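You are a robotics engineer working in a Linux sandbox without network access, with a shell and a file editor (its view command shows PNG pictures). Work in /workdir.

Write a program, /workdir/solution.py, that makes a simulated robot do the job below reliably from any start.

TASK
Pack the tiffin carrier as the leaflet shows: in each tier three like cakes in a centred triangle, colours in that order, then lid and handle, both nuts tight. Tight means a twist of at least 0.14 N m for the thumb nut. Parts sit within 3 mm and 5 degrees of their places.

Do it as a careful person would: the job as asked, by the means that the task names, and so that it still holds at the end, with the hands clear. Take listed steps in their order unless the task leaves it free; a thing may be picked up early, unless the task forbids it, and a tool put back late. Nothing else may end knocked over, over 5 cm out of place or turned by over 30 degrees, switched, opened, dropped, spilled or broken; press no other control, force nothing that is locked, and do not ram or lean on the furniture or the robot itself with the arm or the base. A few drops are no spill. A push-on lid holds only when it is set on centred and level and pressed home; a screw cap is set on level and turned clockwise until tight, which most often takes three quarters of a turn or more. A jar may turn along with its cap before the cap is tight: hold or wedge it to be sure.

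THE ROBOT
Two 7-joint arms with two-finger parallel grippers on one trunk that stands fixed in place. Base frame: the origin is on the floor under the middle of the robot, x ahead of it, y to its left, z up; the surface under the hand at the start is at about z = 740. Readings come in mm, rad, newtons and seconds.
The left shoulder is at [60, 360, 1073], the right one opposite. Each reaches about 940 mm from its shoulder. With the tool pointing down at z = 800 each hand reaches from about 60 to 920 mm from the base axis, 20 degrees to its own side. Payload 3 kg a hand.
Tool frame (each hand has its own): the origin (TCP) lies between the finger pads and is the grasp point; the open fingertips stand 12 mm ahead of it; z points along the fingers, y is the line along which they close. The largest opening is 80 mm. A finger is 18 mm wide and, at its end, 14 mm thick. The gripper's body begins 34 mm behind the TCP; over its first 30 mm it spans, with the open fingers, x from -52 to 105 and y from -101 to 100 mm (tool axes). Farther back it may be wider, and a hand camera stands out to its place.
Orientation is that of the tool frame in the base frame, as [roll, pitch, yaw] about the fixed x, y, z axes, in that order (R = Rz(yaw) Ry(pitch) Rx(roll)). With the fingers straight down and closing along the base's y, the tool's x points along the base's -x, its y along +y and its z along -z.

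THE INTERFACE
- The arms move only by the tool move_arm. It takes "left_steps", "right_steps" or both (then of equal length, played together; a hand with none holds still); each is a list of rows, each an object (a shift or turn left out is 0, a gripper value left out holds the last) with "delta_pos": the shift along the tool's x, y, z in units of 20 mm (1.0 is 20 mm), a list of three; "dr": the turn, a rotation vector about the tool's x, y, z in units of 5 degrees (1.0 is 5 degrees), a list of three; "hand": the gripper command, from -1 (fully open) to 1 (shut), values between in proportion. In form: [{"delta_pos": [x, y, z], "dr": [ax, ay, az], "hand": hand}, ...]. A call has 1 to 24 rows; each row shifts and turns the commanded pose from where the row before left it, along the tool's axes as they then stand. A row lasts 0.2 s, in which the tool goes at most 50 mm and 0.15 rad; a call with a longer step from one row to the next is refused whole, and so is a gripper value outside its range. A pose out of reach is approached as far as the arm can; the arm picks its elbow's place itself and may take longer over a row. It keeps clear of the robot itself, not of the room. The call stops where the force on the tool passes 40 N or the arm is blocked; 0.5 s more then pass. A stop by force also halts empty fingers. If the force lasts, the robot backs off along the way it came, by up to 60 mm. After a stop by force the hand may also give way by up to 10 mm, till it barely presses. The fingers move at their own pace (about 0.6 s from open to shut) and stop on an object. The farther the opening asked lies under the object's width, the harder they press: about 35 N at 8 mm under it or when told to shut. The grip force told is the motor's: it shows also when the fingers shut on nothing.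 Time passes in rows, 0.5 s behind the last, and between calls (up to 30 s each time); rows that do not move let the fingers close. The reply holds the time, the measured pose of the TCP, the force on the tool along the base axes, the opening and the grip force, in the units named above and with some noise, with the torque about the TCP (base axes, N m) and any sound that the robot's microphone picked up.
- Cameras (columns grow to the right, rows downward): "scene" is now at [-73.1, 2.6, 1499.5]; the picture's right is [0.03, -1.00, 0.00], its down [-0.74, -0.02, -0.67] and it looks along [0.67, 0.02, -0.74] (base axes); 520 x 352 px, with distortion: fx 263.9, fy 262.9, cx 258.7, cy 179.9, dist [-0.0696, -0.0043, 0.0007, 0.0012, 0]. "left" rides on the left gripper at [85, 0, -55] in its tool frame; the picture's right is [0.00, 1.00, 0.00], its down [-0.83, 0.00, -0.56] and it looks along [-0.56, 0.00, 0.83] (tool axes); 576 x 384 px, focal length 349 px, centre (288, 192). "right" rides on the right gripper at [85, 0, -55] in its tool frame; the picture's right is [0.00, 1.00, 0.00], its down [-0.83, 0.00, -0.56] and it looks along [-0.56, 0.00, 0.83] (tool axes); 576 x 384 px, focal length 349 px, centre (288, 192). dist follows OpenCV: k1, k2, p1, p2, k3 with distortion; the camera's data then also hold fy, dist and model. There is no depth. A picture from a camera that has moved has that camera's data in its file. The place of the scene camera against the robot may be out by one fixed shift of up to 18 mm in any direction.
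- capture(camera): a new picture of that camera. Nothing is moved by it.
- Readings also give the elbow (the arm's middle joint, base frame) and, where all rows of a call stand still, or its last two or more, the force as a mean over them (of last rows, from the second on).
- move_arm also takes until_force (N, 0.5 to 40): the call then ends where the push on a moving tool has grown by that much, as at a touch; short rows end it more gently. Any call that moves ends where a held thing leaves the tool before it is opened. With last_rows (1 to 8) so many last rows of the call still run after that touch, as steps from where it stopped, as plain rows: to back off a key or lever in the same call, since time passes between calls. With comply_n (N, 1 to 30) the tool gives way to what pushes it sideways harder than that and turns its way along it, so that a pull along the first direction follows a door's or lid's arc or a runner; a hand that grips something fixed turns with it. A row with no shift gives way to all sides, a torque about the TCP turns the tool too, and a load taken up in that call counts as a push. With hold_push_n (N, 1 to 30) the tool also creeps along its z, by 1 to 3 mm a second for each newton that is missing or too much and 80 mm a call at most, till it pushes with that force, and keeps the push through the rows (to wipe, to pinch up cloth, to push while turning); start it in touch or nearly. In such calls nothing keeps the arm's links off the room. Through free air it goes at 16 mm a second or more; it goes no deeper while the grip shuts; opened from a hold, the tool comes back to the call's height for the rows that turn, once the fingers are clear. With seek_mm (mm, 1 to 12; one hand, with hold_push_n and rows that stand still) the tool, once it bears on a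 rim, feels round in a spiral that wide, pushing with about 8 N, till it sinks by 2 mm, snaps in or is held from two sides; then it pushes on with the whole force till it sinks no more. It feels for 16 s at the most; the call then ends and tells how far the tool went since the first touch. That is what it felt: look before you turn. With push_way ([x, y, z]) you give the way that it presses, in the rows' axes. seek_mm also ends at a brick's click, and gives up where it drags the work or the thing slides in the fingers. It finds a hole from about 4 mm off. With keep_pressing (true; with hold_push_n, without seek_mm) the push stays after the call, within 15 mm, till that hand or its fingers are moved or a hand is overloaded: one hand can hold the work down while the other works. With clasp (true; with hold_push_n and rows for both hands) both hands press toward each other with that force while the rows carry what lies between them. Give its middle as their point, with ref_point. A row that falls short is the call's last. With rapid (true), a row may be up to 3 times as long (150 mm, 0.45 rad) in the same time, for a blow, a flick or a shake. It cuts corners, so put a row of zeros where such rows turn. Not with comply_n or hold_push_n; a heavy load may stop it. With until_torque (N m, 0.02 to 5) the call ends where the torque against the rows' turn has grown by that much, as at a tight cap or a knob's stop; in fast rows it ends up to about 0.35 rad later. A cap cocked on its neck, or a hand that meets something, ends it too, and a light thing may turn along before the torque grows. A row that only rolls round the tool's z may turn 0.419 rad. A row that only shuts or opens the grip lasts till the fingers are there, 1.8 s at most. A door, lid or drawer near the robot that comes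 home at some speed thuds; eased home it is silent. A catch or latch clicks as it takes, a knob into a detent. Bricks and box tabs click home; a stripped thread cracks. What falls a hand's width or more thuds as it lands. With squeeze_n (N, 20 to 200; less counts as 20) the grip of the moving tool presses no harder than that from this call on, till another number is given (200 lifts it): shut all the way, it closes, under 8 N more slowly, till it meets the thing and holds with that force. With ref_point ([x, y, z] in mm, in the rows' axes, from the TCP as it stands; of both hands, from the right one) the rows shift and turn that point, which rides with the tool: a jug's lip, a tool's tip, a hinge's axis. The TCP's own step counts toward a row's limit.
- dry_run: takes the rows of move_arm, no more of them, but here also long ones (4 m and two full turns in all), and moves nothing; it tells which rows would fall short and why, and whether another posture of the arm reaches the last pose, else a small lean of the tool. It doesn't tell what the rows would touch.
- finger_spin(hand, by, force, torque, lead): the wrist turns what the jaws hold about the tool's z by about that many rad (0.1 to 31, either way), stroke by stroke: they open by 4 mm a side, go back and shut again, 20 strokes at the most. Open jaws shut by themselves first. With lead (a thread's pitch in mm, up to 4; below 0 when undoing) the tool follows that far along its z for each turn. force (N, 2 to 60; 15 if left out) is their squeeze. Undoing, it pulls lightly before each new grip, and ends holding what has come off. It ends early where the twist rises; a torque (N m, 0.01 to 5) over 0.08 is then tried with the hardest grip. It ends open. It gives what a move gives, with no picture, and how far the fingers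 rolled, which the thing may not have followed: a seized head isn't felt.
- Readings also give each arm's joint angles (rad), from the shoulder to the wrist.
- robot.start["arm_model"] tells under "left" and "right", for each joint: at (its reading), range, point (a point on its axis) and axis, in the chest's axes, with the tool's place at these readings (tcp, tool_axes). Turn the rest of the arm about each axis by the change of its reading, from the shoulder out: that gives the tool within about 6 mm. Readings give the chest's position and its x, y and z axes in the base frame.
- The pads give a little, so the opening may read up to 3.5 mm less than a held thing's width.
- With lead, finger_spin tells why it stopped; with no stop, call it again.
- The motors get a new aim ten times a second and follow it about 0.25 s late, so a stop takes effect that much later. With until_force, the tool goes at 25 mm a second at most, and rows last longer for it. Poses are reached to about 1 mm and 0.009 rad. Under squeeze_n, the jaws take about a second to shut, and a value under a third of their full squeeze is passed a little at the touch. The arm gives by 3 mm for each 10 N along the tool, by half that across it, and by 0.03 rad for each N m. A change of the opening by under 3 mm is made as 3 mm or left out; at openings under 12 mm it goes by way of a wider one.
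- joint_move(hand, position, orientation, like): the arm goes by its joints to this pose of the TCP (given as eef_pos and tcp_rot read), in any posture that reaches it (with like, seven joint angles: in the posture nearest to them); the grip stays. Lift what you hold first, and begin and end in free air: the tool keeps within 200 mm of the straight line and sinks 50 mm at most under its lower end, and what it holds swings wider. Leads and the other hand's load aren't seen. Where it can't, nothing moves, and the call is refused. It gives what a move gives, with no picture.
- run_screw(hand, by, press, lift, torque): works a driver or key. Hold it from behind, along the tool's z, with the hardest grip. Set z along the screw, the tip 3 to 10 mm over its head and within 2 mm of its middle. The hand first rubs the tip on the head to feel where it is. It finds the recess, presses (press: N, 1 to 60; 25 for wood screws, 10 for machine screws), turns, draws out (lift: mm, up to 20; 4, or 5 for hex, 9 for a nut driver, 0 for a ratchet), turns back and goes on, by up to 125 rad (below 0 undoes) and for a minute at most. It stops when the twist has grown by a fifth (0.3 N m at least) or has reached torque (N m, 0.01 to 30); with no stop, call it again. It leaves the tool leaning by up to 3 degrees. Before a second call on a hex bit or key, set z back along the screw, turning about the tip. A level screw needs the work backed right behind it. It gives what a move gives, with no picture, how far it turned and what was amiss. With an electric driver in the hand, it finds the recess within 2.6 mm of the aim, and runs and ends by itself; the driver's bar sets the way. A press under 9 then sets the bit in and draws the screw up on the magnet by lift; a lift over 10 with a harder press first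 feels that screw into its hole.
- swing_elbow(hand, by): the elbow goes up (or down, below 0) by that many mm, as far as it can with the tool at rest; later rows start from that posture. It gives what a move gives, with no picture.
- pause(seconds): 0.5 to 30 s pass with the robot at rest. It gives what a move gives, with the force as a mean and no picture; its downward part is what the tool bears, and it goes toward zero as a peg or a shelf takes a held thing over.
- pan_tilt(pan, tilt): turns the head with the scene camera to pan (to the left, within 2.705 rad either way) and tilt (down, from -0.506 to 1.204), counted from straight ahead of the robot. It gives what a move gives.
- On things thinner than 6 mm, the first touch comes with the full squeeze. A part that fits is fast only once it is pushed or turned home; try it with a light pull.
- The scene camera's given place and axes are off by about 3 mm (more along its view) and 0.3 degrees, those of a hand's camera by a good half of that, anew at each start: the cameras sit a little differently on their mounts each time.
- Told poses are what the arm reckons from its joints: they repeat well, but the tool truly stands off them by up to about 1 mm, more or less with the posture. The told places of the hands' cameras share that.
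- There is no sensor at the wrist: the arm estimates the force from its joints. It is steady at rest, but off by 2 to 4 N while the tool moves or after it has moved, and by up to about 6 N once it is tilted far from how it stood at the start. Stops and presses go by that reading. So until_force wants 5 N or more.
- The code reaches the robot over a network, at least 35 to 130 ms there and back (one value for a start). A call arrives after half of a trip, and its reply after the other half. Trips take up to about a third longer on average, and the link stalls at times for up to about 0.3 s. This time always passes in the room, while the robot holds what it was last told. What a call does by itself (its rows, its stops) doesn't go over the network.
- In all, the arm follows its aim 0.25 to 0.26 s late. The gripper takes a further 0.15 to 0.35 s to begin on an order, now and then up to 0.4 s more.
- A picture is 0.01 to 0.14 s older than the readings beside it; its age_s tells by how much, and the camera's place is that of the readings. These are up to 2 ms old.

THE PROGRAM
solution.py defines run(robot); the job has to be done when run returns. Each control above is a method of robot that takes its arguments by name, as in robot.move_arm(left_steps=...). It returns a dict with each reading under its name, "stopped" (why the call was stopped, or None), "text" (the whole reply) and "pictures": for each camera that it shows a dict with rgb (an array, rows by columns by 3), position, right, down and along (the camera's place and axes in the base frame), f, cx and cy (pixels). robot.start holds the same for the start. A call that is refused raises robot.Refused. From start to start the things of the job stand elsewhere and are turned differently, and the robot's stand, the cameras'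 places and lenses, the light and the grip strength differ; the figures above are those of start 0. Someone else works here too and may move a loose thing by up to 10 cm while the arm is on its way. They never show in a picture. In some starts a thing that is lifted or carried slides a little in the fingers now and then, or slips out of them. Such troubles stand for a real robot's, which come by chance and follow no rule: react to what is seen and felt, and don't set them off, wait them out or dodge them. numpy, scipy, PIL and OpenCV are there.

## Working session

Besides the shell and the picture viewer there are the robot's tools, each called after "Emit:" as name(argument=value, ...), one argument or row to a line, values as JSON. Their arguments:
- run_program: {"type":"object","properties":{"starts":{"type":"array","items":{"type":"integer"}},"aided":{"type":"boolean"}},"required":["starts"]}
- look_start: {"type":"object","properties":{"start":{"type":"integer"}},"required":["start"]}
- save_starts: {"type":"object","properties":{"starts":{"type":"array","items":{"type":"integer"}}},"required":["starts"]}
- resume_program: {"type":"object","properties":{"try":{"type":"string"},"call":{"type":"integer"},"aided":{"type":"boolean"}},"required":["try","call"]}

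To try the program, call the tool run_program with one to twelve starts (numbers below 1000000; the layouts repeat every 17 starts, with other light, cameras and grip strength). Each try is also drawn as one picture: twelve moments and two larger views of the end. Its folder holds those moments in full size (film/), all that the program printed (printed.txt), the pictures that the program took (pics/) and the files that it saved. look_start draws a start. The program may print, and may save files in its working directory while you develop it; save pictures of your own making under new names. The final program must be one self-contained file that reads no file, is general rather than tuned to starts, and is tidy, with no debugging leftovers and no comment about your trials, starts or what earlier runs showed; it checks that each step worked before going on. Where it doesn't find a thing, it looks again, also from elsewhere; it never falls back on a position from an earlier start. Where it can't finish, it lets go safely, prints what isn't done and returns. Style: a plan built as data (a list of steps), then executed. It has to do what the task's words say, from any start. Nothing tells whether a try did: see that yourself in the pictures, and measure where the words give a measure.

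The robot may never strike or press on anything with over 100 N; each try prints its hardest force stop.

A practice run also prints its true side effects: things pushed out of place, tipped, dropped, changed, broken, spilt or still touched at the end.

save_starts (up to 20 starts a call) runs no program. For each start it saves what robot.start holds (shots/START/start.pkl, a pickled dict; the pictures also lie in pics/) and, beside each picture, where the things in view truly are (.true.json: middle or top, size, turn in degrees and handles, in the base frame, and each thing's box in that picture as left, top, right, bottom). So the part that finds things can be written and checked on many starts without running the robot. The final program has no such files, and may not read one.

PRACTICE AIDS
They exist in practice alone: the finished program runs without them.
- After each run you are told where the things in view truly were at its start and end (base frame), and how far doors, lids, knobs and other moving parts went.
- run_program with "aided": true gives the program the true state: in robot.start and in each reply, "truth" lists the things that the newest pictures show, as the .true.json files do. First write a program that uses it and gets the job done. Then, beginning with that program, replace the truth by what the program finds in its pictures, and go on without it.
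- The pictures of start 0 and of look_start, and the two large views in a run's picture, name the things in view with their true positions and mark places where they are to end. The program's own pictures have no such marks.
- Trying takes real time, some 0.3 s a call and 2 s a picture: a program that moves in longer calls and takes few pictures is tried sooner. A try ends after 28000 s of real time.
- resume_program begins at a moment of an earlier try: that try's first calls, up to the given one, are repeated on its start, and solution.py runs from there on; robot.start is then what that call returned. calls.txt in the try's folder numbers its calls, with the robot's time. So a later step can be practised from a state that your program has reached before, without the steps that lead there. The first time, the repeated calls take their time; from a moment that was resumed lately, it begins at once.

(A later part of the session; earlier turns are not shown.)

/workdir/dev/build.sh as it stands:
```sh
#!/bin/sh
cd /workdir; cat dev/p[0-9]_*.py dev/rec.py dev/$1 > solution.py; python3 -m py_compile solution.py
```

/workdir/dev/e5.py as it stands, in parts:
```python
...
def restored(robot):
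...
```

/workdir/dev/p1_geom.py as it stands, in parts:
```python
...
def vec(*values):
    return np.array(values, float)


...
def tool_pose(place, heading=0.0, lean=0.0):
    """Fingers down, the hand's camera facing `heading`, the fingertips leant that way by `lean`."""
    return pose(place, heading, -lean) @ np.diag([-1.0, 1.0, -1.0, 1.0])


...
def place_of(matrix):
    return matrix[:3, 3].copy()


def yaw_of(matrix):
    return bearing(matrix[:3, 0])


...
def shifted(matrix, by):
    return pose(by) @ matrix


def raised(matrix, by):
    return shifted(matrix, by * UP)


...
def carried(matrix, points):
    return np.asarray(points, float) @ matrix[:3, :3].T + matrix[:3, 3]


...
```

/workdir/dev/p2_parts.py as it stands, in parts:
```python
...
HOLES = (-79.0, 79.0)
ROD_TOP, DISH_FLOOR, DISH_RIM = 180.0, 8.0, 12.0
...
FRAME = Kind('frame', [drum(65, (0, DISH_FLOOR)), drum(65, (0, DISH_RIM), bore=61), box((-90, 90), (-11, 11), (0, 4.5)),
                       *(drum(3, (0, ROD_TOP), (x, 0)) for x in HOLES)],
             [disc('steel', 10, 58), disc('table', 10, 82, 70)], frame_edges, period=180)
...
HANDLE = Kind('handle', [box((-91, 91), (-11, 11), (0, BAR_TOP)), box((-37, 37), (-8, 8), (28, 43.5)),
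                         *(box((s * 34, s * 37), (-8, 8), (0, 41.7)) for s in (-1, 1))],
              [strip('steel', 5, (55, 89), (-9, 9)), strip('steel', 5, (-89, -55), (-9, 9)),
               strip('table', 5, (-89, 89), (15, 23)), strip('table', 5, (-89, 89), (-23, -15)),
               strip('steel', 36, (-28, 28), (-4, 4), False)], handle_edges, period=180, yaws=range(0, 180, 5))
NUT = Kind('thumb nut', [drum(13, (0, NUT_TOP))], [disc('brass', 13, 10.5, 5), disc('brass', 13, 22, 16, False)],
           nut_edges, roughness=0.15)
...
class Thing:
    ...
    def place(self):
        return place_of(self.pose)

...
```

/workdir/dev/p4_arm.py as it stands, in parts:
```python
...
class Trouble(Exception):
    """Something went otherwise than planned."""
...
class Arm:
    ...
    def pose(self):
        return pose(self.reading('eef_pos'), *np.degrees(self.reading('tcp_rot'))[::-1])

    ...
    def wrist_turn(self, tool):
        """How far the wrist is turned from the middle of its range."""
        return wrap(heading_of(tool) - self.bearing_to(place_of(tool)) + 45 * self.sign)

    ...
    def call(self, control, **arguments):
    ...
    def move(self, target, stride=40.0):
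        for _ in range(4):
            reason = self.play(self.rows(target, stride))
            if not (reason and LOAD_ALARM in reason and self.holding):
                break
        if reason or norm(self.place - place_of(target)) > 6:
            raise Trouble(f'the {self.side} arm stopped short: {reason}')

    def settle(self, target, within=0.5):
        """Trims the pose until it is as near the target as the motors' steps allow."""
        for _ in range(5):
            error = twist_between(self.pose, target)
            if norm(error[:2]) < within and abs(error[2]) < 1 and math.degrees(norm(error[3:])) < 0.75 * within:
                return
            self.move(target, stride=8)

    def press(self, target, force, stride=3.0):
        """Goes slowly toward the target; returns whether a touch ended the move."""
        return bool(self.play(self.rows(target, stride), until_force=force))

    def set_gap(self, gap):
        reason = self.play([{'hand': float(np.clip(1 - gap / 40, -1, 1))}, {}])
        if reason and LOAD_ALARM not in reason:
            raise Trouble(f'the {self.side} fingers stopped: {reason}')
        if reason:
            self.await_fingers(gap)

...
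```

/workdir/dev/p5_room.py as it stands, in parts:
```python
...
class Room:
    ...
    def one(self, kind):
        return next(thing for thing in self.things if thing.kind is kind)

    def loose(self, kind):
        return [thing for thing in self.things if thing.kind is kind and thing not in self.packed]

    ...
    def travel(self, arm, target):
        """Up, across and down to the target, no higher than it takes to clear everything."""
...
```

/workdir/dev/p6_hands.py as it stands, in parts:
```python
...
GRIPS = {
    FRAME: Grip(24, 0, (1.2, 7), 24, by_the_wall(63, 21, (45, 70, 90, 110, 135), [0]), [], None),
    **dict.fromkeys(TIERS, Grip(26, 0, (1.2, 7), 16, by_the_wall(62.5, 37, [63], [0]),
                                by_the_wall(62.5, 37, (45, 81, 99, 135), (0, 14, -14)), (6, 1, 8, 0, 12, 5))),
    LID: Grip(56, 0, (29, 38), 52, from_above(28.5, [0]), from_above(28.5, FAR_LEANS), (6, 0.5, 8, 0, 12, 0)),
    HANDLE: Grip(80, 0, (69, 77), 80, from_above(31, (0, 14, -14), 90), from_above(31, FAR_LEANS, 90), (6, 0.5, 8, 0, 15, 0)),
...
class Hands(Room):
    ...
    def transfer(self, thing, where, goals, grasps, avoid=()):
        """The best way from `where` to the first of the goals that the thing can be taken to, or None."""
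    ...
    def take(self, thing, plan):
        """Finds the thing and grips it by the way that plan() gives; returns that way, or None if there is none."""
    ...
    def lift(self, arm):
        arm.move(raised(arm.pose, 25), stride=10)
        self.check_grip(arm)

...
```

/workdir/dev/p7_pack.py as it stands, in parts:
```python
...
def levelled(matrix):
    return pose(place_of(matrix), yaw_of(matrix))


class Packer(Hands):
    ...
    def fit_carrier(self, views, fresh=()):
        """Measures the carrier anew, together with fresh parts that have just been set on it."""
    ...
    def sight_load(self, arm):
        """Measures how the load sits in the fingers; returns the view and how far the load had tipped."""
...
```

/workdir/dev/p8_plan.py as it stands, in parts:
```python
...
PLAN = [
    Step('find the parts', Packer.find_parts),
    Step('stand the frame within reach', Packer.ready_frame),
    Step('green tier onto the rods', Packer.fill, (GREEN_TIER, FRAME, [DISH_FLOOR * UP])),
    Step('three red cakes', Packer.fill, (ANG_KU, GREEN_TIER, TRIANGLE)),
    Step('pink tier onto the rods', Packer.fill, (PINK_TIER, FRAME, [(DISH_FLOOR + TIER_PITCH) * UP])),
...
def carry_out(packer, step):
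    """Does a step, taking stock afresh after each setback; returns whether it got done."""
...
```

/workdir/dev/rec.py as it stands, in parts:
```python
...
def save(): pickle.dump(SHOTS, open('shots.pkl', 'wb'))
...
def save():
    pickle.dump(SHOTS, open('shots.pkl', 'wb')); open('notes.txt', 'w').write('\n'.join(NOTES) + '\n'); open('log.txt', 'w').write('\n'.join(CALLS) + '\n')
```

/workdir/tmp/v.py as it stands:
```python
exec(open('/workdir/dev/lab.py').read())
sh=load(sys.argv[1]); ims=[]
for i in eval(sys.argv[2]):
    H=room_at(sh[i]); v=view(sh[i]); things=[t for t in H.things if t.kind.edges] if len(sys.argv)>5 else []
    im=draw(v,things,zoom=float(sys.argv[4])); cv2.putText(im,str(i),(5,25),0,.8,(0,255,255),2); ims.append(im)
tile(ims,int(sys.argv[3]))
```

```bash
cd /workdir; grep -v "stroke gap 4.*1.99 *$" runs/036_start3/notes.txt | tr '\n' '~' | sed 's/~        / | /g' | tr '~' '\n' | awk '!/stroke/ || !/1\.99 \| None \| ..strokes.: 1.$/' | cut -c1-330 | tail -32; grep -c finger_spin runs/036_start3/log.txt;  sed 's/<[lr][a-z]* joints allow[^>]*>//; s/<stops so far[^>]*>//; s/{.hand[^}]*}//' runs/036_start3/log.txt | awk '$2>1640 && $2<1672' | cut -c1-330
```

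```text
[12] 1383s l aligned gap 25.9 grip 23.9 Fz -2.1 [-0.38  0.53 -0.   -0.13  0.23 -0.2 ]
[12] 1386s l engaged gap 25.9 grip 23.6 Fz -0.3 True | thumb nut [614.81 152.71 915.48] yaw -69.0 in hand [-0.06  0.03 16.12] tilt 0.3 sup 1.00/100
[13] 1386s l sight gap 25.9 grip 23.6 Fz -0.3 thumb nut [614.81 152.71 915.48] yaw -69.0 in hand [-0.06  0.03 16.12] tilt 0.3 sup 1.00/100 | thumb nut [614.68 152.79 916.19] yaw -69.0 in hand [ 0.03 -0.1  15.41] tilt 0.2 sup 0.97/65 | thumb nut [614.87 146.17 912.25] yaw -68.9 in hand [-6.6  -0.03 19.36] tilt 3.7 sup 0.91/61
[13] 1386s l seated gap 25.9 grip 23.6 Fz -0.3 [-79.2   -0.12 176.29]
[15] 1396s l nut gap 43.8 grip 0.1 Fz -2.5 thumb nut [614.49 152.43 915.66] yaw -89.2 in hand [ 0.62 -0.18 61.84] tilt 0.2 sup 0.99/151 | handle [615.29  73.53 903.29] yaw -89.0 in hand [-41.85 -66.68  74.26] tilt 0.2 sup 0.95/318 | None | {'strokes': 2} | None | {'strokes': 2} | None | {'strokes': 2} | None | {'strokes': 2} | N
[15] 1647s l stroke gap 40.2 grip 0.0 Fz -1.0 1.41 | the twist at the wrist rose to the torque asked for | {'strokes': 3}
[15] 1663s l stroke gap 39.0 grip 0.0 Fz -0.8 0.04 | the twist at the wrist rose to the torque asked for | {'strokes': 2}
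[17] 1677s l nut gap 39.0 grip 0.1 Fz 0.5 thumb nut [614.08 153.15 909.7 ] yaw -89.2 in hand [ 0.77  0.42 60.2 ] tilt 0.2 sup 0.98/149 | handle [615.13  74.1  903.3 ] yaw -89.0 in hand [-42.14 -65.98  66.62] tilt 0.1 sup 0.93/312
[19] 1689s l carrier gap 39.0 grip 0.1 Fz -1.9 frame [614.07  73.89 740.  ] yaw -89.1  tilt 0.0 sup 0.78/141 | lid [616.98  75.32 874.25] yaw -88.8  tilt 0.1 sup 0.88/236
[21] 1701s r under gap 44.0 grip 0.1 Fz -0.3 thumb nut [ 745.59 -315.39  740.04] yaw 0.0 in hand [-0.29  0.32 66.56] tilt 0.0 sup 1.00/100 | thumb nut [ 745.95 -315.48  740.24] yaw -0.0 in hand [-0.46 -0.01 66.36] tilt 0.0 sup 1.00/76
[21] 1707s r taken gap 25.6 grip 24.0 Fz 1.2 thumb nut [ 745.73 -315.47  740.  ] yaw -0.0 in hand [ 0.68 -0.21 14.69] tilt 0.0 sup 1.00/100 | 0.49
[22] 1714s r sight gap 25.6 grip 24.3 Fz -2.7 thumb nut [616.01  -4.5  934.  ] yaw 40.5 in hand [ 0.68 -0.21 14.69] tilt 0.2 sup 1.00/100 | thumb nut [615.91  -4.57 934.19] yaw 40.5 in hand [ 0.75 -0.11 14.51] tilt 0.6 sup 0.82/53 | thumb nut [615.98  -1.01 932.11] yaw 40.5 in hand [-2.81 -0.22 16.6 ] tilt 1.2 sup 0.82/53
[22] 1714s l carrier gap 39.0 grip 0.2 Fz -2.0 frame [614.66  74.34 739.8 ] yaw -89.0  tilt 0.1 sup 0.84/145 | lid [617.15  76.01 874.41] yaw -88.8  tilt 0.1 sup 0.85/72
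[22] 1715s r aligned gap 25.6 grip 23.8 Fz -0.6 [-0.07 -0.11  0.52  0.04 -0.03  0.05]
[22] 1717s r engaged gap 25.0 grip 24.2 Fz -0.7 True | thumb nut [616.64  -4.44 920.38] yaw 41.0 in hand [ 0.75 -0.11 14.51] tilt 0.0 sup 1.00/100
[23] 1717s r sight gap 25.0 grip 24.2 Fz -0.7 thumb nut [616.64  -4.44 920.38] yaw 41.0 in hand [ 0.75 -0.11 14.51] tilt 0.0 sup 1.00/100 | thumb nut [616.77  -5.34 919.09] yaw 41.0 in hand [ 1.67 -0.21 15.79] tilt 0.3 sup 0.85/55 | thumb nut [616.78   0.   916.03] yaw 40.9 in hand [-3.63 -0.33 18.92] tilt 3.2 sup 0.84/54
[24] 1718s r sight gap 25.0 grip 23.7 Fz -1.2 thumb nut [615.83  -4.44 930.79] yaw 41.5 in hand [ 1.67 -0.21 15.79] tilt 0.1 sup 1.00/100 | thumb nut [615.6   -4.38 930.97] yaw 41.5 in hand [ 1.6   0.01 15.61] tilt 0.3 sup 0.90/57 | thumb nut [615.57   1.61 927.57] yaw 41.4 in hand [-4.34 -0.13 19.09] tilt 3.5 sup 0.84/53
[24] 1718s l carrier gap 39.0 grip 0.0 Fz -2.0 frame [614.74  74.29 739.87] yaw -89.2  tilt 0.1 sup 0.76/130 | lid [617.24  76.11 874.42] yaw -88.8  tilt 0.1 sup 0.89/76
[24] 1720s r aligned gap 25.0 grip 23.6 Fz -2.2 [ 0.38 -0.19 -0.   -0.12 -0.18 -0.17]
[24] 1722s r engaged gap 25.0 grip 24.4 Fz 0.3 True | thumb nut [616.24  -4.81 918.48] yaw 40.5 in hand [ 1.6   0.01 15.61] tilt 0.3 sup 1.00/100
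[25] 1722s r sight gap 25.0 grip 24.4 Fz 0.3 thumb nut [616.24  -4.81 918.48] yaw 40.5 in hand [ 1.6   0.01 15.61] tilt 0.3 sup 1.00/100 | thumb nut [616.21  -4.64 918.77] yaw 40.5 in hand [ 1.43  0.04 15.32] tilt 0.4 sup 0.90/57 | thumb nut [616.25  -0.02 916.14] yaw 40.4 in hand [-3.16 -0.08 18.  ] tilt 2.8 sup 0.87/55
[26] 1723s r sight gap 25.0 grip 24.3 Fz -1.7 thumb nut [615.46  -4.71 932.16] yaw 41.0 in hand [ 1.43  0.04 15.32] tilt 0.3 sup 1.00/100 | thumb nut [615.6   -5.15 931.91] yaw 41.0 in hand [ 1.87 -0.09 15.56] tilt 0.1 sup 0.88/56 | thumb nut [615.71   1.53 928.06] yaw 41.0 in hand [-4.75 -0.34 19.51] tilt 3.6 sup 0.89/57
[26] 1723s l carrier gap 39.0 grip 0.1 Fz -2.2 frame [615.    73.95 739.96] yaw -89.2  tilt 0.0 sup 0.78/137 | lid [617.29  75.86 874.44] yaw -88.8  tilt 0.1 sup 0.91/77
[26] 1726s r aligned gap 25.0 grip 24.5 Fz -1.2 [ 0.02 -0.07  0.25 -0.09  0.22 -0.17]
[26] 1728s r engaged gap 25.0 grip 23.7 Fz 0.1 True | thumb nut [616.69  -5.15 916.11] yaw 40.9 in hand [ 1.87 -0.09 15.56] tilt 0.3 sup 1.00/100
[27] 1728s r sight gap 25.0 grip 23.7 Fz 0.1 thumb nut [616.69  -5.15 916.11] yaw 40.9 in hand [ 1.87 -0.09 15.56] tilt 0.3 sup 1.00/100 | thumb nut [616.36  -5.24 916.24] yaw 40.9 in hand [ 1.95  0.23 15.44] tilt 0.2 sup 0.88/57 | thumb nut [616.33  -0.81 913.72] yaw 40.8 in hand [-2.45  0.17 18.02] tilt 2.8 sup 0.86/55
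[27] 1728s r seated gap 25.0 grip 23.7 Fz 0.1 [ 79.05   0.09 176.34]
[29] 1745s l nut gap 44.2 grip 0.0 Fz -0.5 thumb nut [616.11  -4.76 915.7 ] yaw -89.2 in hand [-0.78  0.6  60.  ] tilt 0.3 sup 0.99/150 | handle [615.68  74.61 903.58] yaw -88.8 in hand [42.   67.53 71.66] tilt 0.3 sup 0.93/211 | None | {'strokes': 2} | None | {'strokes': 2}
[29] 1783s l stroke gap 39.0 grip 0.1 Fz -0.9 1.99 | None | {'strokes': 2} | None | {'strokes': 2} | None | {'strokes': 2} | None | {'strokes': 2} | None | {'strokes': 2} | None | {'strokes': 2} | None | {'strokes': 2} | None | {'strokes': 2} | None | {'strokes': 2} | None | {'strokes': 2} | None | {'strokes': 2} | None | {'stro
[29] 1996s l stroke gap 40.2 grip 0.0 Fz -0.2 1.40 | the twist at the wrist rose to the torque asked for | {'strokes': 3}
[29] 2012s l stroke gap 41.1 grip 0.0 Fz -3.0 0.21 | the twist at the wrist rose to the torque asked for | {'strokes': 2}
[31] 2026s l nut gap 41.1 grip 0.0 Fz 0.1 thumb nut [616.29  -4.62 909.31] yaw -89.2 in hand [-0.27  0.32 60.69] tilt 0.5 sup 0.96/146 | handle [615.8  74.7 903.2] yaw -88.9 in hand [42.53 67.14 66.47] tilt 0.2 sup 0.93/194
42
[15] 1647.0 l finger_spin n0   -> [613.4 151.5 925. ] h -140.0 t 0.0 F [-0.2  1.2 -1. ] M [-0.03 -0.13  0.03] gap 40.2 grip 0.0 the twist at the wrist rose to the torque asked for  <fingers rolled: 1.414> <strokes: 3>
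[15] 1650.8 l move_arm n16   -> [614.7 152.1 925. ] h -32.1 t 0.3 F [ 2.5  1.3 -0.8] M [0.02 0.28 0.04] gap 40.2 grip 0.1   
[15] 1663.0 l finger_spin n0   -> [614.7 151.8 924.9] h -35.9 t 0.3 F [ 0.6  1.2 -0.8] M [-0.12  0.    0.11] gap 39.0 grip 0.0 the twist at the wrist rose to the torque asked for  <fingers rolled: 0.035> <strokes: 2>
[15] 1664.6 l move_arm n5   -> [614.1 151.9 969.4] h -35.9 t 0.3 F [ 0.9  2.3 -0.6] M [-0.25  0.01  0.15] gap 39.0 grip 0.0   
[15] 1665.7 l move_arm n2   -> [614.4 152.2 984.4] h -35.9 t 0.3 F [ 1.   1.3 -0.9] M [-0.05 -0.01 -0.05] gap 39.0 grip 0.0   
[15] 1669.5 l move_arm n16   -> [614.2 151.7 984.9] h -146.3 t 0.1 F [ 0.1  1.4 -1. ] M [0.03 0.03 0.04] gap 39.0 grip 0.0   
[15] 1670.6 l move_arm n2   -> [615.2 152.3 969.8] h -146.1 t 0.1 F [ 0.7 -0.6 -1.8] M [ 0.17  0.   -0.08] gap 39.0 grip 0.1   
[16] 1671.8 l move_arm n2   -> [614.8 152.5 985.1] h -146.1 t 0.1 F [ 1.3  0.3 -1.9] M [-0.05 -0.02 -0.2 ] gap 39.0 grip 0.1   
```

View /workdir/runs/036_start3/film.png

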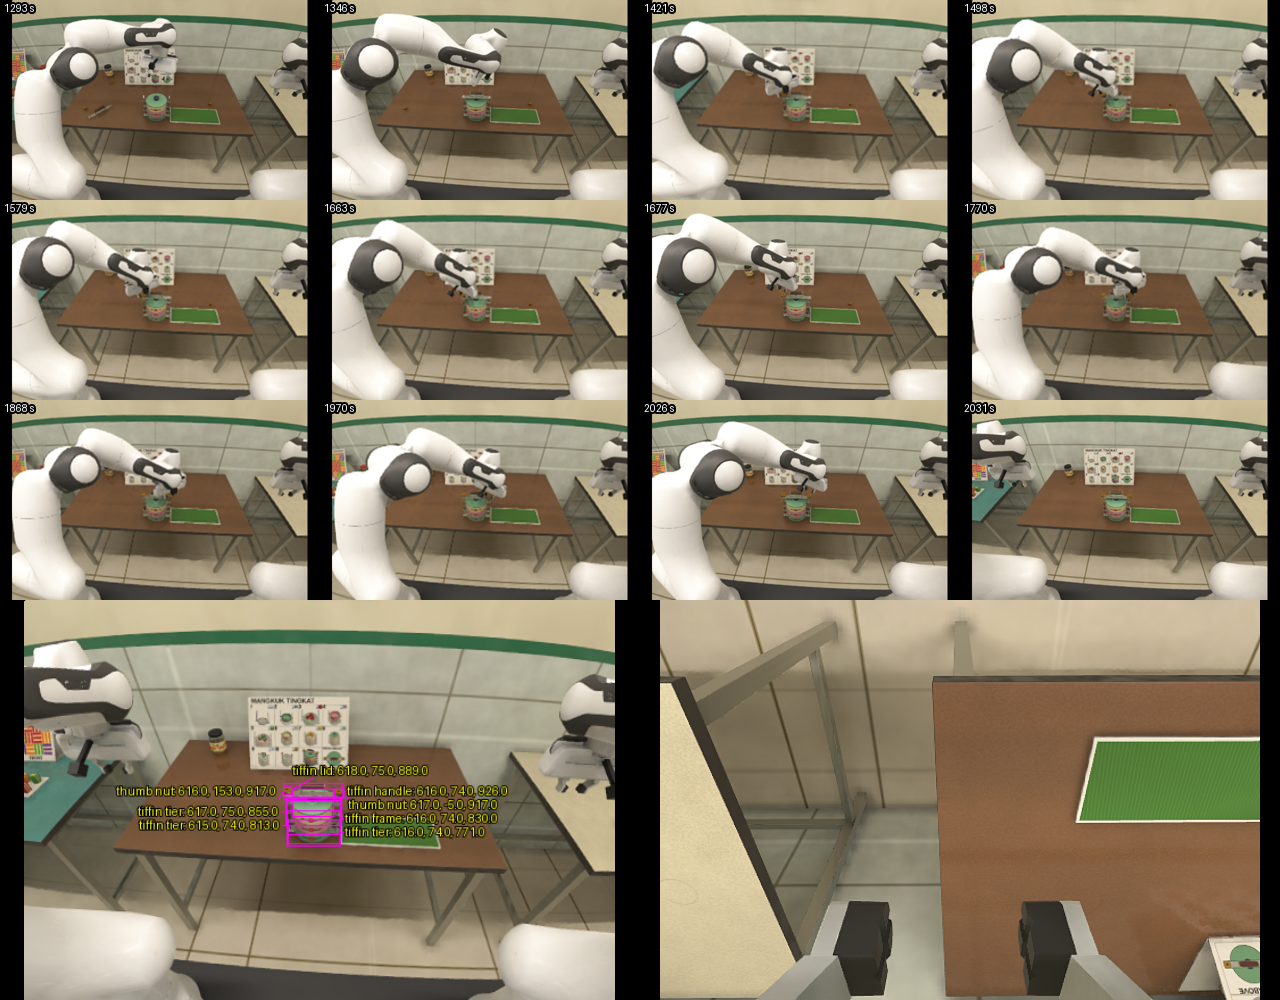

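```bash
cd /workdir; cat > dev/e5_body.py <<'E'
def extra(r): return {k: v for k, v in r.items() if not k.startswith(('left', 'right', 'truth', 'text', 'chest', 'head', 'pict', 'stops', 'time'))}
def nt(robot, arm):
    T = robot.capture(camera=arm.side)['truth']
    return [(t['name'][-3:], t['centre'], t['yaw'], t['tilt']) for t in T if ('nut' in t['name'] or 'frame' in t['name']) and t['foot_top_z'][1] > 800]
def run(robot):
    H = restored(robot); frame = H.one(FRAME); handle = H.one(HANDLE)
    try:
        H.packed.remove(handle); handle.pose = pose((624, 477, 740), -43)
        carry_out(H, PLAN[-3])
        seat = max((vec(x, 0, ROD_TOP) for x in HOLES), key=lambda s: carried(frame.pose, s)[1])
        nut = max(H.loose(NUT), key=lambda t: t.place[1])
        way = H.take(nut, lambda: H.transfer(nut, nut.pose, [levelled(frame.pose) @ pose(seat)], GRIPS[NUT].fine)); arm = way.arm
        H.lift(arm)
        def over(height, off=(0, 0)):
            top = carried(frame.pose, seat * (1, 1, 0)) + vec(*off, height)
            tool = min((tool_pose(top, yaw_of(frame.pose) + flip) for flip in (0, 180)), key=lambda t: abs(arm.wrist_turn(t))) @ pose(yaw=-57)
            return shifted(tool, top - place_of(tool @ arm.hold))
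        H.travel(arm, over(ROD_TOP + 14))
        for off in ((1.5, 0), (0, -1.5), (-1.8, 1.8)):
            H.fit_carrier([H.sight_load(arm)[0]])
            arm.settle(over(ROD_TOP + 6, off), within=0.45)
            arm.press(over(ROD_TOP - 7, off), 6, stride=2); a = nut.place - carried(frame.pose, seat); t0 = arm.readings['time']
            if a[2] > -2:
                r = arm.call('move_arm', **{arm.side + '_steps': [{}] * 4}, hold_push_n=5, seek_mm=3)
                print(off, a, nut.place - carried(frame.pose, seat), round(r['time'] - t0), extra(r), nt(robot, arm))
            else: print(off, a, 'went on')
            if off[1] < 1: arm.move(over(ROD_TOP + 12), stride=8)
        start = arm.pose; arm.load = None; turned = 0
        for k in range(24):
            r = arm.call('finger_spin', hand=arm.side, by=2.0, torque=0.06, lead=1.0); turned += r['fingers rolled']
            if r['stopped']: break
            arm.move(raised(start, -turned / 6.283))
        print(k, turned, extra(r), nt(robot, arm))
        for q in (0.1, 0.15, 0.2, 0.25, 0.3, 0.4, 0.5, 0.7):
            arm.move(raised(start, -turned / 6.283))
            r = arm.call('finger_spin', hand=arm.side, by=2.0, torque=q, lead=1.0)
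            print(q, [str(v)[:60] for v in extra(r).values()], nt(robot, arm))
    except Trouble as e:
        print('TROUBLE', e)
    finally:
        save()
E
cat dev/state3.py dev/e5_body.py > dev/e5.py; sh dev/build.sh e5.py
```

```text
(no output)
```

Emit:
resume_program(
  try="032_start3",
  call=714,
  aided=true,
)

```text
start 3: the program ran to its end; ended at 1548 s after 94 calls; force stops 0; side effects: tingkat nut0 on the floor; picture: runs/037_start3/film.png
truly, at the start (base frame, mm): tiffin frame middle [761.0, 92.0, 830.0], turned -88.0 degrees; tiffin tier middle [811.0, 326.0, 763.0], turned 4.0 degrees; ang ku cake middle [525.0, -186.0, 751.0], turned -134.0 degrees; ang ku cake middle [540.0, -92.0, 754.0], turned 90.0 degrees; ang ku cake middle [609.0, -64.0, 757.0], turned 110.0 degrees; tiffin tier middle [850.0, -154.0, 763.0], turned -7.0 degrees; pandan cup cake middle [809.0, -271.0, 751.0], turned 151.0 degrees; pandan cup cake middle [872.0, 22.0, 751.0], turned -144.0 degrees; pandan cup cake middle [603.0, -175.0, 757.0], turned -107.0 degrees; tiffin tier middle [788.0, 557.0, 763.0], turned -101.0 degrees; apam cake middle [601.0, -343.0, 759.0], turned 25.0 degrees; apam cake middle [547.0, 71.0, 753.0], turned -128.0 degrees; apam cake middle [757.0, -377.0, 753.0], turned -94.0 degrees; tiffin lid middle [600.0, 304.0, 755.0], turned -79.0 degrees; tiffin handle middle [616.0, 95.0, 762.0], turned -88.0 degrees; thumb nut middle [898.0, 168.0, 747.0], turned 61.0 degrees
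truly, at the end (base frame, mm): tiffin frame middle [596.0, 76.0, 830.0], turned -92.0 degrees; tiffin tier middle [596.0, 77.0, 771.0], turned -93.0 degrees; tiffin tier middle [596.0, 77.0, 813.0], turned 87.0 degrees; tiffin tier middle [597.0, 76.0, 855.0], turned -93.0 degrees; tiffin lid middle [598.0, 76.0, 889.0], turned -82.0 degrees; tiffin handle middle [597.0, 75.0, 926.0], turned -92.0 degrees; thumb nut middle [746.0, -315.0, 747.0], turned -139.0 degrees; kuih board middle [625.0, -185.0, 743.0], turned -90.0 degrees
(1.5, 0) [ 0.76 -0.38 -0.94] [-0.55 -1.16 -4.83] 17 {'stopped': None, 'the left tool went since the first touch': [-1.8, -1.3, -0.8]} [('ame', [609.0, 73.0, 830.0], -92.0, 0), ('nut', [612.0, 152.0, 923.0], -175.0, 0)]
(0, -1.5) [-0.47 -1.87 -0.15] [ 6.98  2.4  -4.45] 17 {'stopped': None, 'the left tool went since the first touch': [7.0, 4.0, -4.2]} [('ame', [603.0, 77.0, 830.0], -98.0, 0), ('nut', [614.0, 156.0, 923.0], -179.0, 0)]
(-1.8, 1.8) [-2.23  1.67 -3.29] went on
0 1.1 {'stopped': 'the grip shut on nothing', 'heard': 'thud, thud, thud, thud', 'fingers rolled': 1.1, 'strokes': 2} [('ame', [597.0, 76.0, 830.0], -92.0, 0)]
0.1 ['None', '2.007', '2'] [('ame', [597.0, 76.0, 830.0], -92.0, 0)]
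0.15 ['None', '2.007', '2'] [('ame', [597.0, 76.0, 830.0], -92.0, 0)]
0.2 ['None', '2.007', '2'] [('ame', [597.0, 76.0, 830.0], -92.0, 0)]
0.25 ['None', '2.007', '2'] [('ame', [597.0, 76.0, 830.0], -92.0, 0)]
0.3 ['None', '2.007', '2'] [('ame', [597.0, 77.0, 830.0], -93.0, 0)]
0.4 ['None', '2.007', '2'] [('ame', [596.0, 76.0, 830.0], -92.0, 0)]
0.5 ['None', '2.007', '2'] [('ame', [596.0, 76.0, 830.0], -92.0, 0)]
0.7 ['None', '2.007', '2'] [('ame', [596.0, 76.0, 830.0], -92.0, 0)]
```

```bash
cd /workdir; cat runs/037_start3/printed.txt | cut -c1-420
```

```text
(1.5, 0) [ 0.76 -0.38 -0.94] [-0.55 -1.16 -4.83] 17 {'stopped': None, 'the left tool went since the first touch': [-1.8, -1.3, -0.8]} [('ame', [609.0, 73.0, 830.0], -92.0, 0), ('nut', [612.0, 152.0, 923.0], -175.0, 0)]
(0, -1.5) [-0.47 -1.87 -0.15] [ 6.98  2.4  -4.45] 17 {'stopped': None, 'the left tool went since the first touch': [7.0, 4.0, -4.2]} [('ame', [603.0, 77.0, 830.0], -98.0, 0), ('nut', [614.0, 156.0, 923.0], -179.0, 0)]
(-1.8, 1.8) [-2.23  1.67 -3.29] went on
0 1.1 {'stopped': 'the grip shut on nothing', 'heard': 'thud, thud, thud, thud', 'fingers rolled': 1.1, 'strokes': 2} [('ame', [597.0, 76.0, 830.0], -92.0, 0)]
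0.1 ['None', '2.007', '2'] [('ame', [597.0, 76.0, 830.0], -92.0, 0)]
0.15 ['None', '2.007', '2'] [('ame', [597.0, 76.0, 830.0], -92.0, 0)]
0.2 ['None', '2.007', '2'] [('ame', [597.0, 76.0, 830.0], -92.0, 0)]
0.25 ['None', '2.007', '2'] [('ame', [597.0, 76.0, 830.0], -92.0, 0)]
0.3 ['None', '2.007', '2'] [('ame', [597.0, 77.0, 830.0], -93.0, 0)]
0.4 ['None', '2.007', '2'] [('ame', [596.0, 76.0, 830.0], -92.0, 0)]
0.5 ['None', '2.007', '2'] [('ame', [596.0, 76.0, 830.0], -92.0, 0)]
0.7 ['None', '2.007', '2'] [('ame', [596.0, 76.0, 830.0], -92.0, 0)]
```

```bash
cd /workdir; python - <<'E'
s=open('dev/e5_body.py').read()
a=s.index("        for off in ((1.5"); b=s.index("        start = arm.pose")
s=s[:a]+'''        for off in ((1.0, 0), (0, -1.2), (-1.2, 1.2), (0, 2.2), (0, 0), (0, 0)):
            arm.move(over(ROD_TOP + 17), stride=8)
            H.fit_carrier([H.sight_load(arm)[0]])
            arm.settle(over(ROD_TOP + 6, off), within=0.45)
            arm.press(over(ROD_TOP - 7, off), 6, stride=2); a = nut.place - carried(frame.pose, seat); t0 = arm.readings['time']
            r = arm.call('move_arm', **{arm.side + '_steps': [{'dr': [0, 0, -1]}] * 8 + [{'dr': [0, 0, 1]}] * 8 + [{}] * 2}, hold_push_n=6)
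            b = nut.place - carried(frame.pose, seat); view, tipped = H.sight_load(arm); H.fit_carrier([view])
            print(off, a, b, nut.place - carried(frame.pose, seat), 'tip %.1f' % tipped, place_of(arm.hold), round(r['time'] - t0), r['stopped'], nt(robot, arm))
            if off == (0, 0) and b[2] < -2.5: break
        else: raise Trouble('no')
'''+s[b:]
open('dev/e5_body.py','w').write(s)
E
cat dev/state3.py dev/e5_body.py > dev/e5.py; sh dev/build.sh e5.py
```

```text
(no output)
```

Emit:
resume_program(
  try="032_start3",
  call=714,
  aided=true,
)

```text
start 3: the program ran to its end; ended at 1389 s after 55 calls; force stops 0; side effects: tingkat nut0 is still touched; picture: runs/038_start3/film.png
truly, at the start (base frame, mm): tiffin frame middle [761.0, 92.0, 830.0], turned -88.0 degrees; tiffin tier middle [811.0, 326.0, 763.0], turned 4.0 degrees; ang ku cake middle [525.0, -186.0, 751.0], turned -134.0 degrees; ang ku cake middle [540.0, -92.0, 754.0], turned 90.0 degrees; ang ku cake middle [609.0, -64.0, 757.0], turned 110.0 degrees; tiffin tier middle [850.0, -154.0, 763.0], turned -7.0 degrees; pandan cup cake middle [809.0, -271.0, 751.0], turned 151.0 degrees; pandan cup cake middle [872.0, 22.0, 751.0], turned -144.0 degrees; pandan cup cake middle [603.0, -175.0, 757.0], turned -107.0 degrees; tiffin tier middle [788.0, 557.0, 763.0], turned -101.0 degrees; apam cake middle [601.0, -343.0, 759.0], turned 25.0 degrees; apam cake middle [547.0, 71.0, 753.0], turned -128.0 degrees; apam cake middle [757.0, -377.0, 753.0], turned -94.0 degrees; tiffin lid middle [600.0, 304.0, 755.0], turned -79.0 degrees; tiffin handle middle [616.0, 95.0, 762.0], turned -88.0 degrees; thumb nut middle [898.0, 168.0, 747.0], turned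 61.0 degrees
truly, at the end (base frame, mm): tiffin frame middle [615.0, 82.0, 838.0], turned -88.0 degrees; tiffin tier middle [614.0, 88.0, 779.0], turned -88.0 degrees; tiffin tier middle [614.0, 84.0, 821.0], turned 92.0 degrees; tiffin tier middle [616.0, 81.0, 863.0], turned -88.0 degrees; tiffin lid middle [618.0, 78.0, 897.0], turned -77.0 degrees; tiffin handle middle [616.0, 73.0, 933.0], turned -88.0 degrees; thumb nut middle [614.0, 153.0, 937.0], turned 148.0 degrees; thumb nut middle [746.0, -315.0, 747.0], turned -139.0 degrees; kuih board middle [625.0, -185.0, 743.0], turned -90.0 degrees
(1.0, 0) [ 0.27 -0.11 -3.75] [ 0.84 -0.44 -5.55] [ 0.46 -0.43 -4.35] tip 0.5 [-0.23  0.76 14.43] 4 None [('ame', [617.0, 73.0, 830.0], -89.0, 0), ('nut', [615.0, 152.0, 923.0], 156.0, 0)]
TROUBLE the carrier is not where it was
```

```bash
cd /workdir; cat runs/038_start3/printed.txt | cut -c1-420 | head -8
```

```text
(1.0, 0) [ 0.27 -0.11 -3.75] [ 0.84 -0.44 -5.55] [ 0.46 -0.43 -4.35] tip 0.5 [-0.23  0.76 14.43] 4 None [('ame', [617.0, 73.0, 830.0], -89.0, 0), ('nut', [615.0, 152.0, 923.0], 156.0, 0)]
TROUBLE the carrier is not where it was
```

```bash
cd /workdir; python - <<'E'
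s=open('dev/e5_body.py').read()
s=s.replace("[{'dr': [0, 0, -1]}] * 8 + [{'dr': [0, 0, 1]}] * 8 + [{}] * 2","[{'dr': [0, 0, 1]}] * 6 + [{'dr': [0, 0, -1]}] * 8 + [{}] * 2").replace("((1.0, 0), (0, -1.2)","((1.6, 0), (0, -1.2)")
open('dev/e5_body.py','w').write(s)
E
cat dev/state3.py dev/e5_body.py > dev/e5.py; sh dev/build.sh e5.py
```

```text
(no output)
```

Emit:
resume_program(
  try="032_start3",
  call=714,
  aided=true,
)

```text
start 3: the program ran to its end; ended at 1475 s after 104 calls; force stops 0; side effects: tingkat nut0 is still touched; picture: runs/039_start3/film.png
truly, at the start (base frame, mm): tiffin frame middle [761.0, 92.0, 830.0], turned -88.0 degrees; tiffin tier middle [811.0, 326.0, 763.0], turned 4.0 degrees; ang ku cake middle [525.0, -186.0, 751.0], turned -134.0 degrees; ang ku cake middle [540.0, -92.0, 754.0], turned 90.0 degrees; ang ku cake middle [609.0, -64.0, 757.0], turned 110.0 degrees; tiffin tier middle [850.0, -154.0, 763.0], turned -7.0 degrees; pandan cup cake middle [809.0, -271.0, 751.0], turned 151.0 degrees; pandan cup cake middle [872.0, 22.0, 751.0], turned -144.0 degrees; pandan cup cake middle [603.0, -175.0, 757.0], turned -107.0 degrees; tiffin tier middle [788.0, 557.0, 763.0], turned -101.0 degrees; apam cake middle [601.0, -343.0, 759.0], turned 25.0 degrees; apam cake middle [547.0, 71.0, 753.0], turned -128.0 degrees; apam cake middle [757.0, -377.0, 753.0], turned -94.0 degrees; tiffin lid middle [600.0, 304.0, 755.0], turned -79.0 degrees; tiffin handle middle [616.0, 95.0, 762.0], turned -88.0 degrees; thumb nut middle [898.0, 168.0, 747.0], turned 61.0 degrees
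truly, at the end (base frame, mm): tiffin frame middle [614.0, 84.0, 839.0], turned -89.0 degrees; tiffin tier middle [613.0, 91.0, 781.0], turned -89.0 degrees; tiffin tier middle [613.0, 86.0, 823.0], turned 91.0 degrees; tiffin tier middle [615.0, 82.0, 865.0], turned -89.0 degrees; tiffin lid middle [616.0, 78.0, 898.0], turned -78.0 degrees; tiffin handle middle [615.0, 74.0, 935.0], turned -89.0 degrees; thumb nut middle [613.0, 153.0, 940.0], turned 170.0 degrees; thumb nut middle [746.0, -315.0, 747.0], turned -139.0 degrees; kuih board middle [625.0, -185.0, 743.0], turned -90.0 degrees
handle: the handle cannot be made out in the hand
(1.6, 0) [ 1.27 -0.24 -0.12] [ 2.13  0.53 -4.42] [ 0.3   0.03 -4.17] tip 0.2 [ 1.55  0.65 14.45] 4 None [('ame', [616.0, 74.0, 830.0], -89.0, 0), ('nut', [614.0, 153.0, 923.0], 178.0, 0)]
TROUBLE the carrier is not where it was
```

```bash
cd /workdir; cat runs/039_start3/printed.txt | cut -c1-320 | head -7
```

```text
handle: the handle cannot be made out in the hand
(1.6, 0) [ 1.27 -0.24 -0.12] [ 2.13  0.53 -4.42] [ 0.3   0.03 -4.17] tip 0.2 [ 1.55  0.65 14.45] 4 None [('ame', [616.0, 74.0, 830.0], -89.0, 0), ('nut', [614.0, 153.0, 923.0], 178.0, 0)]
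TROUBLE the carrier is not where it was
```

```bash
cd /workdir; sed -n 1,14p runs/039_start3/notes.txt | cut -c1-200; sed 's/<[lr][a-z]* joints allow[^>]*>//; s/<stops so far[^>]*>//' runs/039_start3/log.txt | sed -n '8,24p' | cut -c1-200; python tmp/v.py 039_start3 "[3,4]" 2 1.2 e
python - <<'E'
s=open('dev/e5_body.py').read()
s=s.replace("[{'dr': [0, 0, 1]}] * 6 + [{'dr': [0, 0, -1]}] * 8 + [{}] * 2","[{'dr': [0, 0, -1]}] * 8 + [{}] * 2").replace("start = arm.pose;","start = arm.pose @ pose(yaw=40); arm.set_gap(33); arm.load = None; arm.move(start);")
open('dev/e5_body.py','w').write(s)
E
cat dev/state3.py dev/e5_body.py > dev/e5.py; sh dev/build.sh e5.py
```

```text
[-1] 1297s l fill gap 79.8 grip 0.0 Fz -1.3 handle
        []
        0
[1] 1304s l carrier gap 79.8 grip 0.1 Fz -1.1 frame [616.02  73.87 740.03] yaw -89.0  tilt 0.0 sup 0.95/329
        lid [617.5   74.64 874.05] yaw -88.8  tilt 0.3 sup 0.96/366
[3] 1313s l under gap 79.8 grip 0.1 Fz -0.7 handle [623.08 477.61 739.66] yaw 136.7 in hand [-0.89 -0.11 80.44] tilt 0.0 sup 1.00/100
        handle [623.13 477.98 739.7 ] yaw 136.7 in hand [-1.19  0.11 80.39] tilt 0.0 sup 0.99/235
[3] 1320s l taken gap 73.9 grip 24.2 Fz 0.2 handle [623.12 477.83 740.  ] yaw 136.7 in hand [ 0.63 -0.28 31.4 ] tilt 0.1 sup 1.00/100
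        5.11
[4] 1328s l sight gap 73.3 grip 22.3 Fz -2.7 handle [616.   73.3 934.4] yaw 91.2 in hand [ 0.63 -0.28 31.4 ] tilt 0.3 sup 1.00/100
        handle [615.55  74.44 934.79] yaw 90.6 in hand [ 1.05  0.86 31.  ] tilt 1.4 sup 0.20/50
        handle [616.46  73.4  924.42] yaw 91.5 in hand [ 0.24 -0.13 41.38] tilt 11.2 sup 0.55/149
TROUBLE 1328.0 the handle cannot be made out in the hand
[16] 1390s l carrier gap 80.0 grip 0.0 Fz -1.4 frame [614.79  73.83 739.93] yaw -88.0  tilt 0.0 sup 0.91/316
[3] 1319.6 l move_arm n2 [0.0]  -> [623.2 478.4 771.4] h 46.9 t 0.3 F [2.3 1.7 0.2] M [-0.18  0.07 -0.02] gap 73.9 grip 24.2   
[3] 1321.0 l move_arm n4   -> [622.9 478.2 796.2] h 46.9 t 0.3 F [ 1.9  2.1 -3.8] M [-0.13  0.   -0.11] gap 73.4 grip 22.8   
[3] 1323.8 l move_arm n8   -> [622.1 478.5 963.2] h 46.9 t 0.3 F [ 2.2  2.4 -2.7] M [-0.1   0.12 -0.05] gap 73.4 grip 22.7   
[3] 1328.0 l move_arm n18   -> [616.4  73.8 965.8] h 1.4 t 0.6 F [ 0.6  3.5 -2.7] M [-0.31 -0.01 -0.06] gap 73.3 grip 22.3   
[4] 1329.8 l move_arm n4   -> [615.7  75.  981.2] h 1.3 t 0.4 F [ 0.8  1.6 -4.2] M [ 0.07 -0.06 -0.15] gap 73.3 grip 22.2   
[4] 1333.0 l move_arm n11   -> [700.9 280.  919.3] h 46.2 t 0.8 F [ 1.9  0.6 -1.6] M [-0.1   0.12 -0.04] gap 73.3 grip 22.6   
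[4] 1334.8 l move_arm n6   -> [700.2 279.5 796.9] h 46.1 t 0.5 F [ 1.7  0.9 -3. ] M [-0.2   0.25 -0.02] gap 73.3 grip 21.9   
[4] 1336.1 l move_arm n5  {'until_force': 10} -> [700.9 279.9 794.2] h 46.1 t 0.5 F [ 1.2  1.  -3.1] M [-0.02 -0.12  0.15] gap 73.3 grip 22.5 stopped in row 3 (left hand): the force on the tool change
[4] 1337.4 l move_arm n2 [80.0]  -> [700.8 279.6 794.5] h 46.1 t 0.5 F [ 0.9  1.2 -2.2] M [-0.08 -0.18  0.21] gap 80.0 grip 0.2   
[4] 1339.0 l move_arm n5   -> [700.  280.1 839.2] h 46.1 t 0.5 F [ 1.1  2.8 -2.6] M [-0.3  -0.05 -0.02] gap 80.0 grip 0.1   
[4] 1342.0 l move_arm n12   -> [ 449.7  519.8 1110. ] h 0.3 t 0.5 F [ 2.1  2.2 -2.1] M [-0.14  0.05 -0.21] gap 80.0 grip 0.0   
[4] 1343.1 l move_arm n2 [80.0]  -> [ 449.9  519.7 1109.8] h 0.4 t 0.6 F [ 1.9  2.2 -2.3] M [-0.06  0.07 -0.21] gap 80.0 grip 0.1   
[4] 1344.5 l move_arm n4   -> [ 469.7  449.8 1104.6] h -0.3 t 17.9 F [0.2 2.5 1.4] M [-0.03 -0.01  0.32] gap 80.0 grip 0.0   
[5] 1346.8 l move_arm n7   -> [ 700.1  450.8 1106.2] h -0.0 t 7.8 F [ 1.6  2.6 -1. ] M [-0.27  0.21 -0.05] gap 80.0 grip 0.1   
[6] 1349.5 l move_arm n9   -> [ 680.3  169.7 1104.3] h 0.1 t 7.9 F [ 0.8  0.6 -1.8] M [-0.02 -0.07 -0.23] gap 80.0 grip 0.1   
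[7] 1351.7 l move_arm n7   -> [ 469.5  170.3 1105.5] h 0.2 t 17.9 F [ 1.4  1.3 -0.7] M [ 0.09  0.   -0.06] gap 80.0 grip 0.1   
[8] 1354.6 l move_arm n10   -> [ 451.7  520.8 1111.8] h -0.4 t 0.5 F [0.9 0.1 0.1] M [0.02 0.1  0.06] gap 80.0 grip 0.0   
```

View /workdir/tmp/s.png

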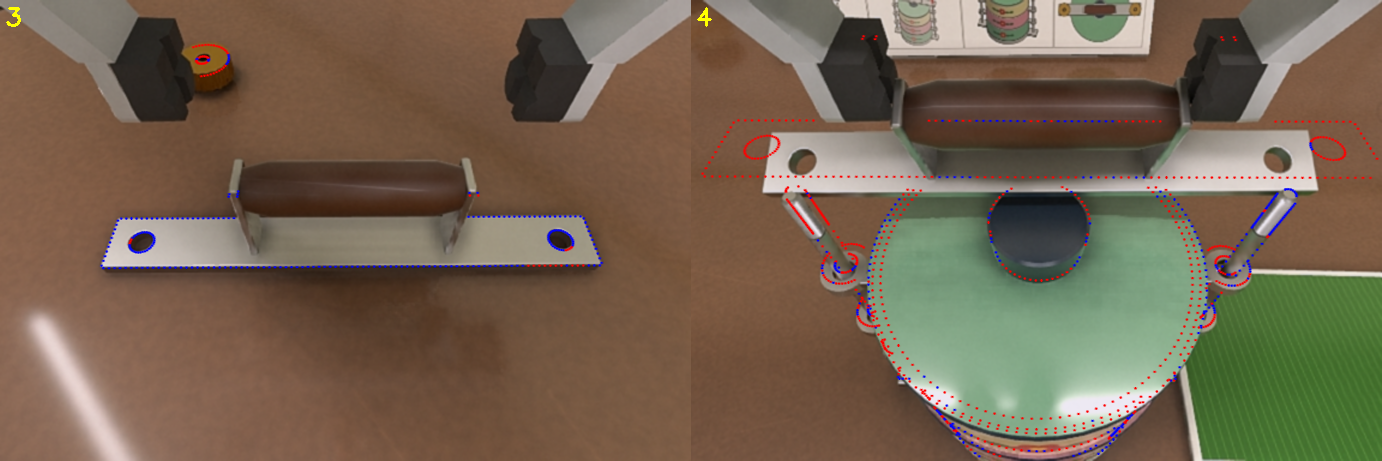

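Emit:
resume_program(
  try="032_start3",
  call=714,
  aided=true,
)

```text
start 3: the program ran to its end; ended at 1393 s after 57 calls; force stops 0; side effects: tingkat nut0 is still touched; picture: runs/040_start3/film.png
truly, at the start (base frame, mm): tiffin frame middle [761.0, 92.0, 830.0], turned -88.0 degrees; tiffin tier middle [811.0, 326.0, 763.0], turned 4.0 degrees; ang ku cake middle [525.0, -186.0, 751.0], turned -134.0 degrees; ang ku cake middle [540.0, -92.0, 754.0], turned 90.0 degrees; ang ku cake middle [609.0, -64.0, 757.0], turned 110.0 degrees; tiffin tier middle [850.0, -154.0, 763.0], turned -7.0 degrees; pandan cup cake middle [809.0, -271.0, 751.0], turned 151.0 degrees; pandan cup cake middle [872.0, 22.0, 751.0], turned -144.0 degrees; pandan cup cake middle [603.0, -175.0, 757.0], turned -107.0 degrees; tiffin tier middle [788.0, 557.0, 763.0], turned -101.0 degrees; apam cake middle [601.0, -343.0, 759.0], turned 25.0 degrees; apam cake middle [547.0, 71.0, 753.0], turned -128.0 degrees; apam cake middle [757.0, -377.0, 753.0], turned -94.0 degrees; tiffin lid middle [600.0, 304.0, 755.0], turned -79.0 degrees; tiffin handle middle [616.0, 95.0, 762.0], turned -88.0 degrees; thumb nut middle [898.0, 168.0, 747.0], turned 61.0 degrees
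truly, at the end (base frame, mm): tiffin frame middle [615.0, 79.0, 836.0], turned -89.0 degrees; tiffin tier middle [614.0, 83.0, 777.0], turned -88.0 degrees; tiffin tier middle [614.0, 81.0, 819.0], turned 91.0 degrees; tiffin tier middle [615.0, 79.0, 861.0], turned -89.0 degrees; tiffin lid middle [616.0, 76.0, 895.0], turned -77.0 degrees; tiffin handle middle [614.0, 73.0, 932.0], turned -89.0 degrees; thumb nut middle [613.0, 152.0, 934.0], turned 148.0 degrees; thumb nut middle [746.0, -315.0, 747.0], turned -139.0 degrees; kuih board middle [625.0, -185.0, 743.0], turned -90.0 degrees
(1.6, 0) [ 0.86  0.19 -1.34] [ 1.89  0.22 -4.24] [ 0.65 -0.13 -4.12] tip 0.4 [ 1.69  0.77 14.43] 3 None [('ame', [617.0, 73.0, 830.0], -89.0, 0), ('nut', [616.0, 152.0, 923.0], -163.0, 0)]
TROUBLE the left arm stopped short: None
```

```bash
cd /workdir; cat runs/040_start3/printed.txt | cut -c1-320 | head -7
```

```text
(1.6, 0) [ 0.86  0.19 -1.34] [ 1.89  0.22 -4.24] [ 0.65 -0.13 -4.12] tip 0.4 [ 1.69  0.77 14.43] 3 None [('ame', [617.0, 73.0, 830.0], -89.0, 0), ('nut', [616.0, 152.0, 923.0], -163.0, 0)]
TROUBLE the left arm stopped short: None
```

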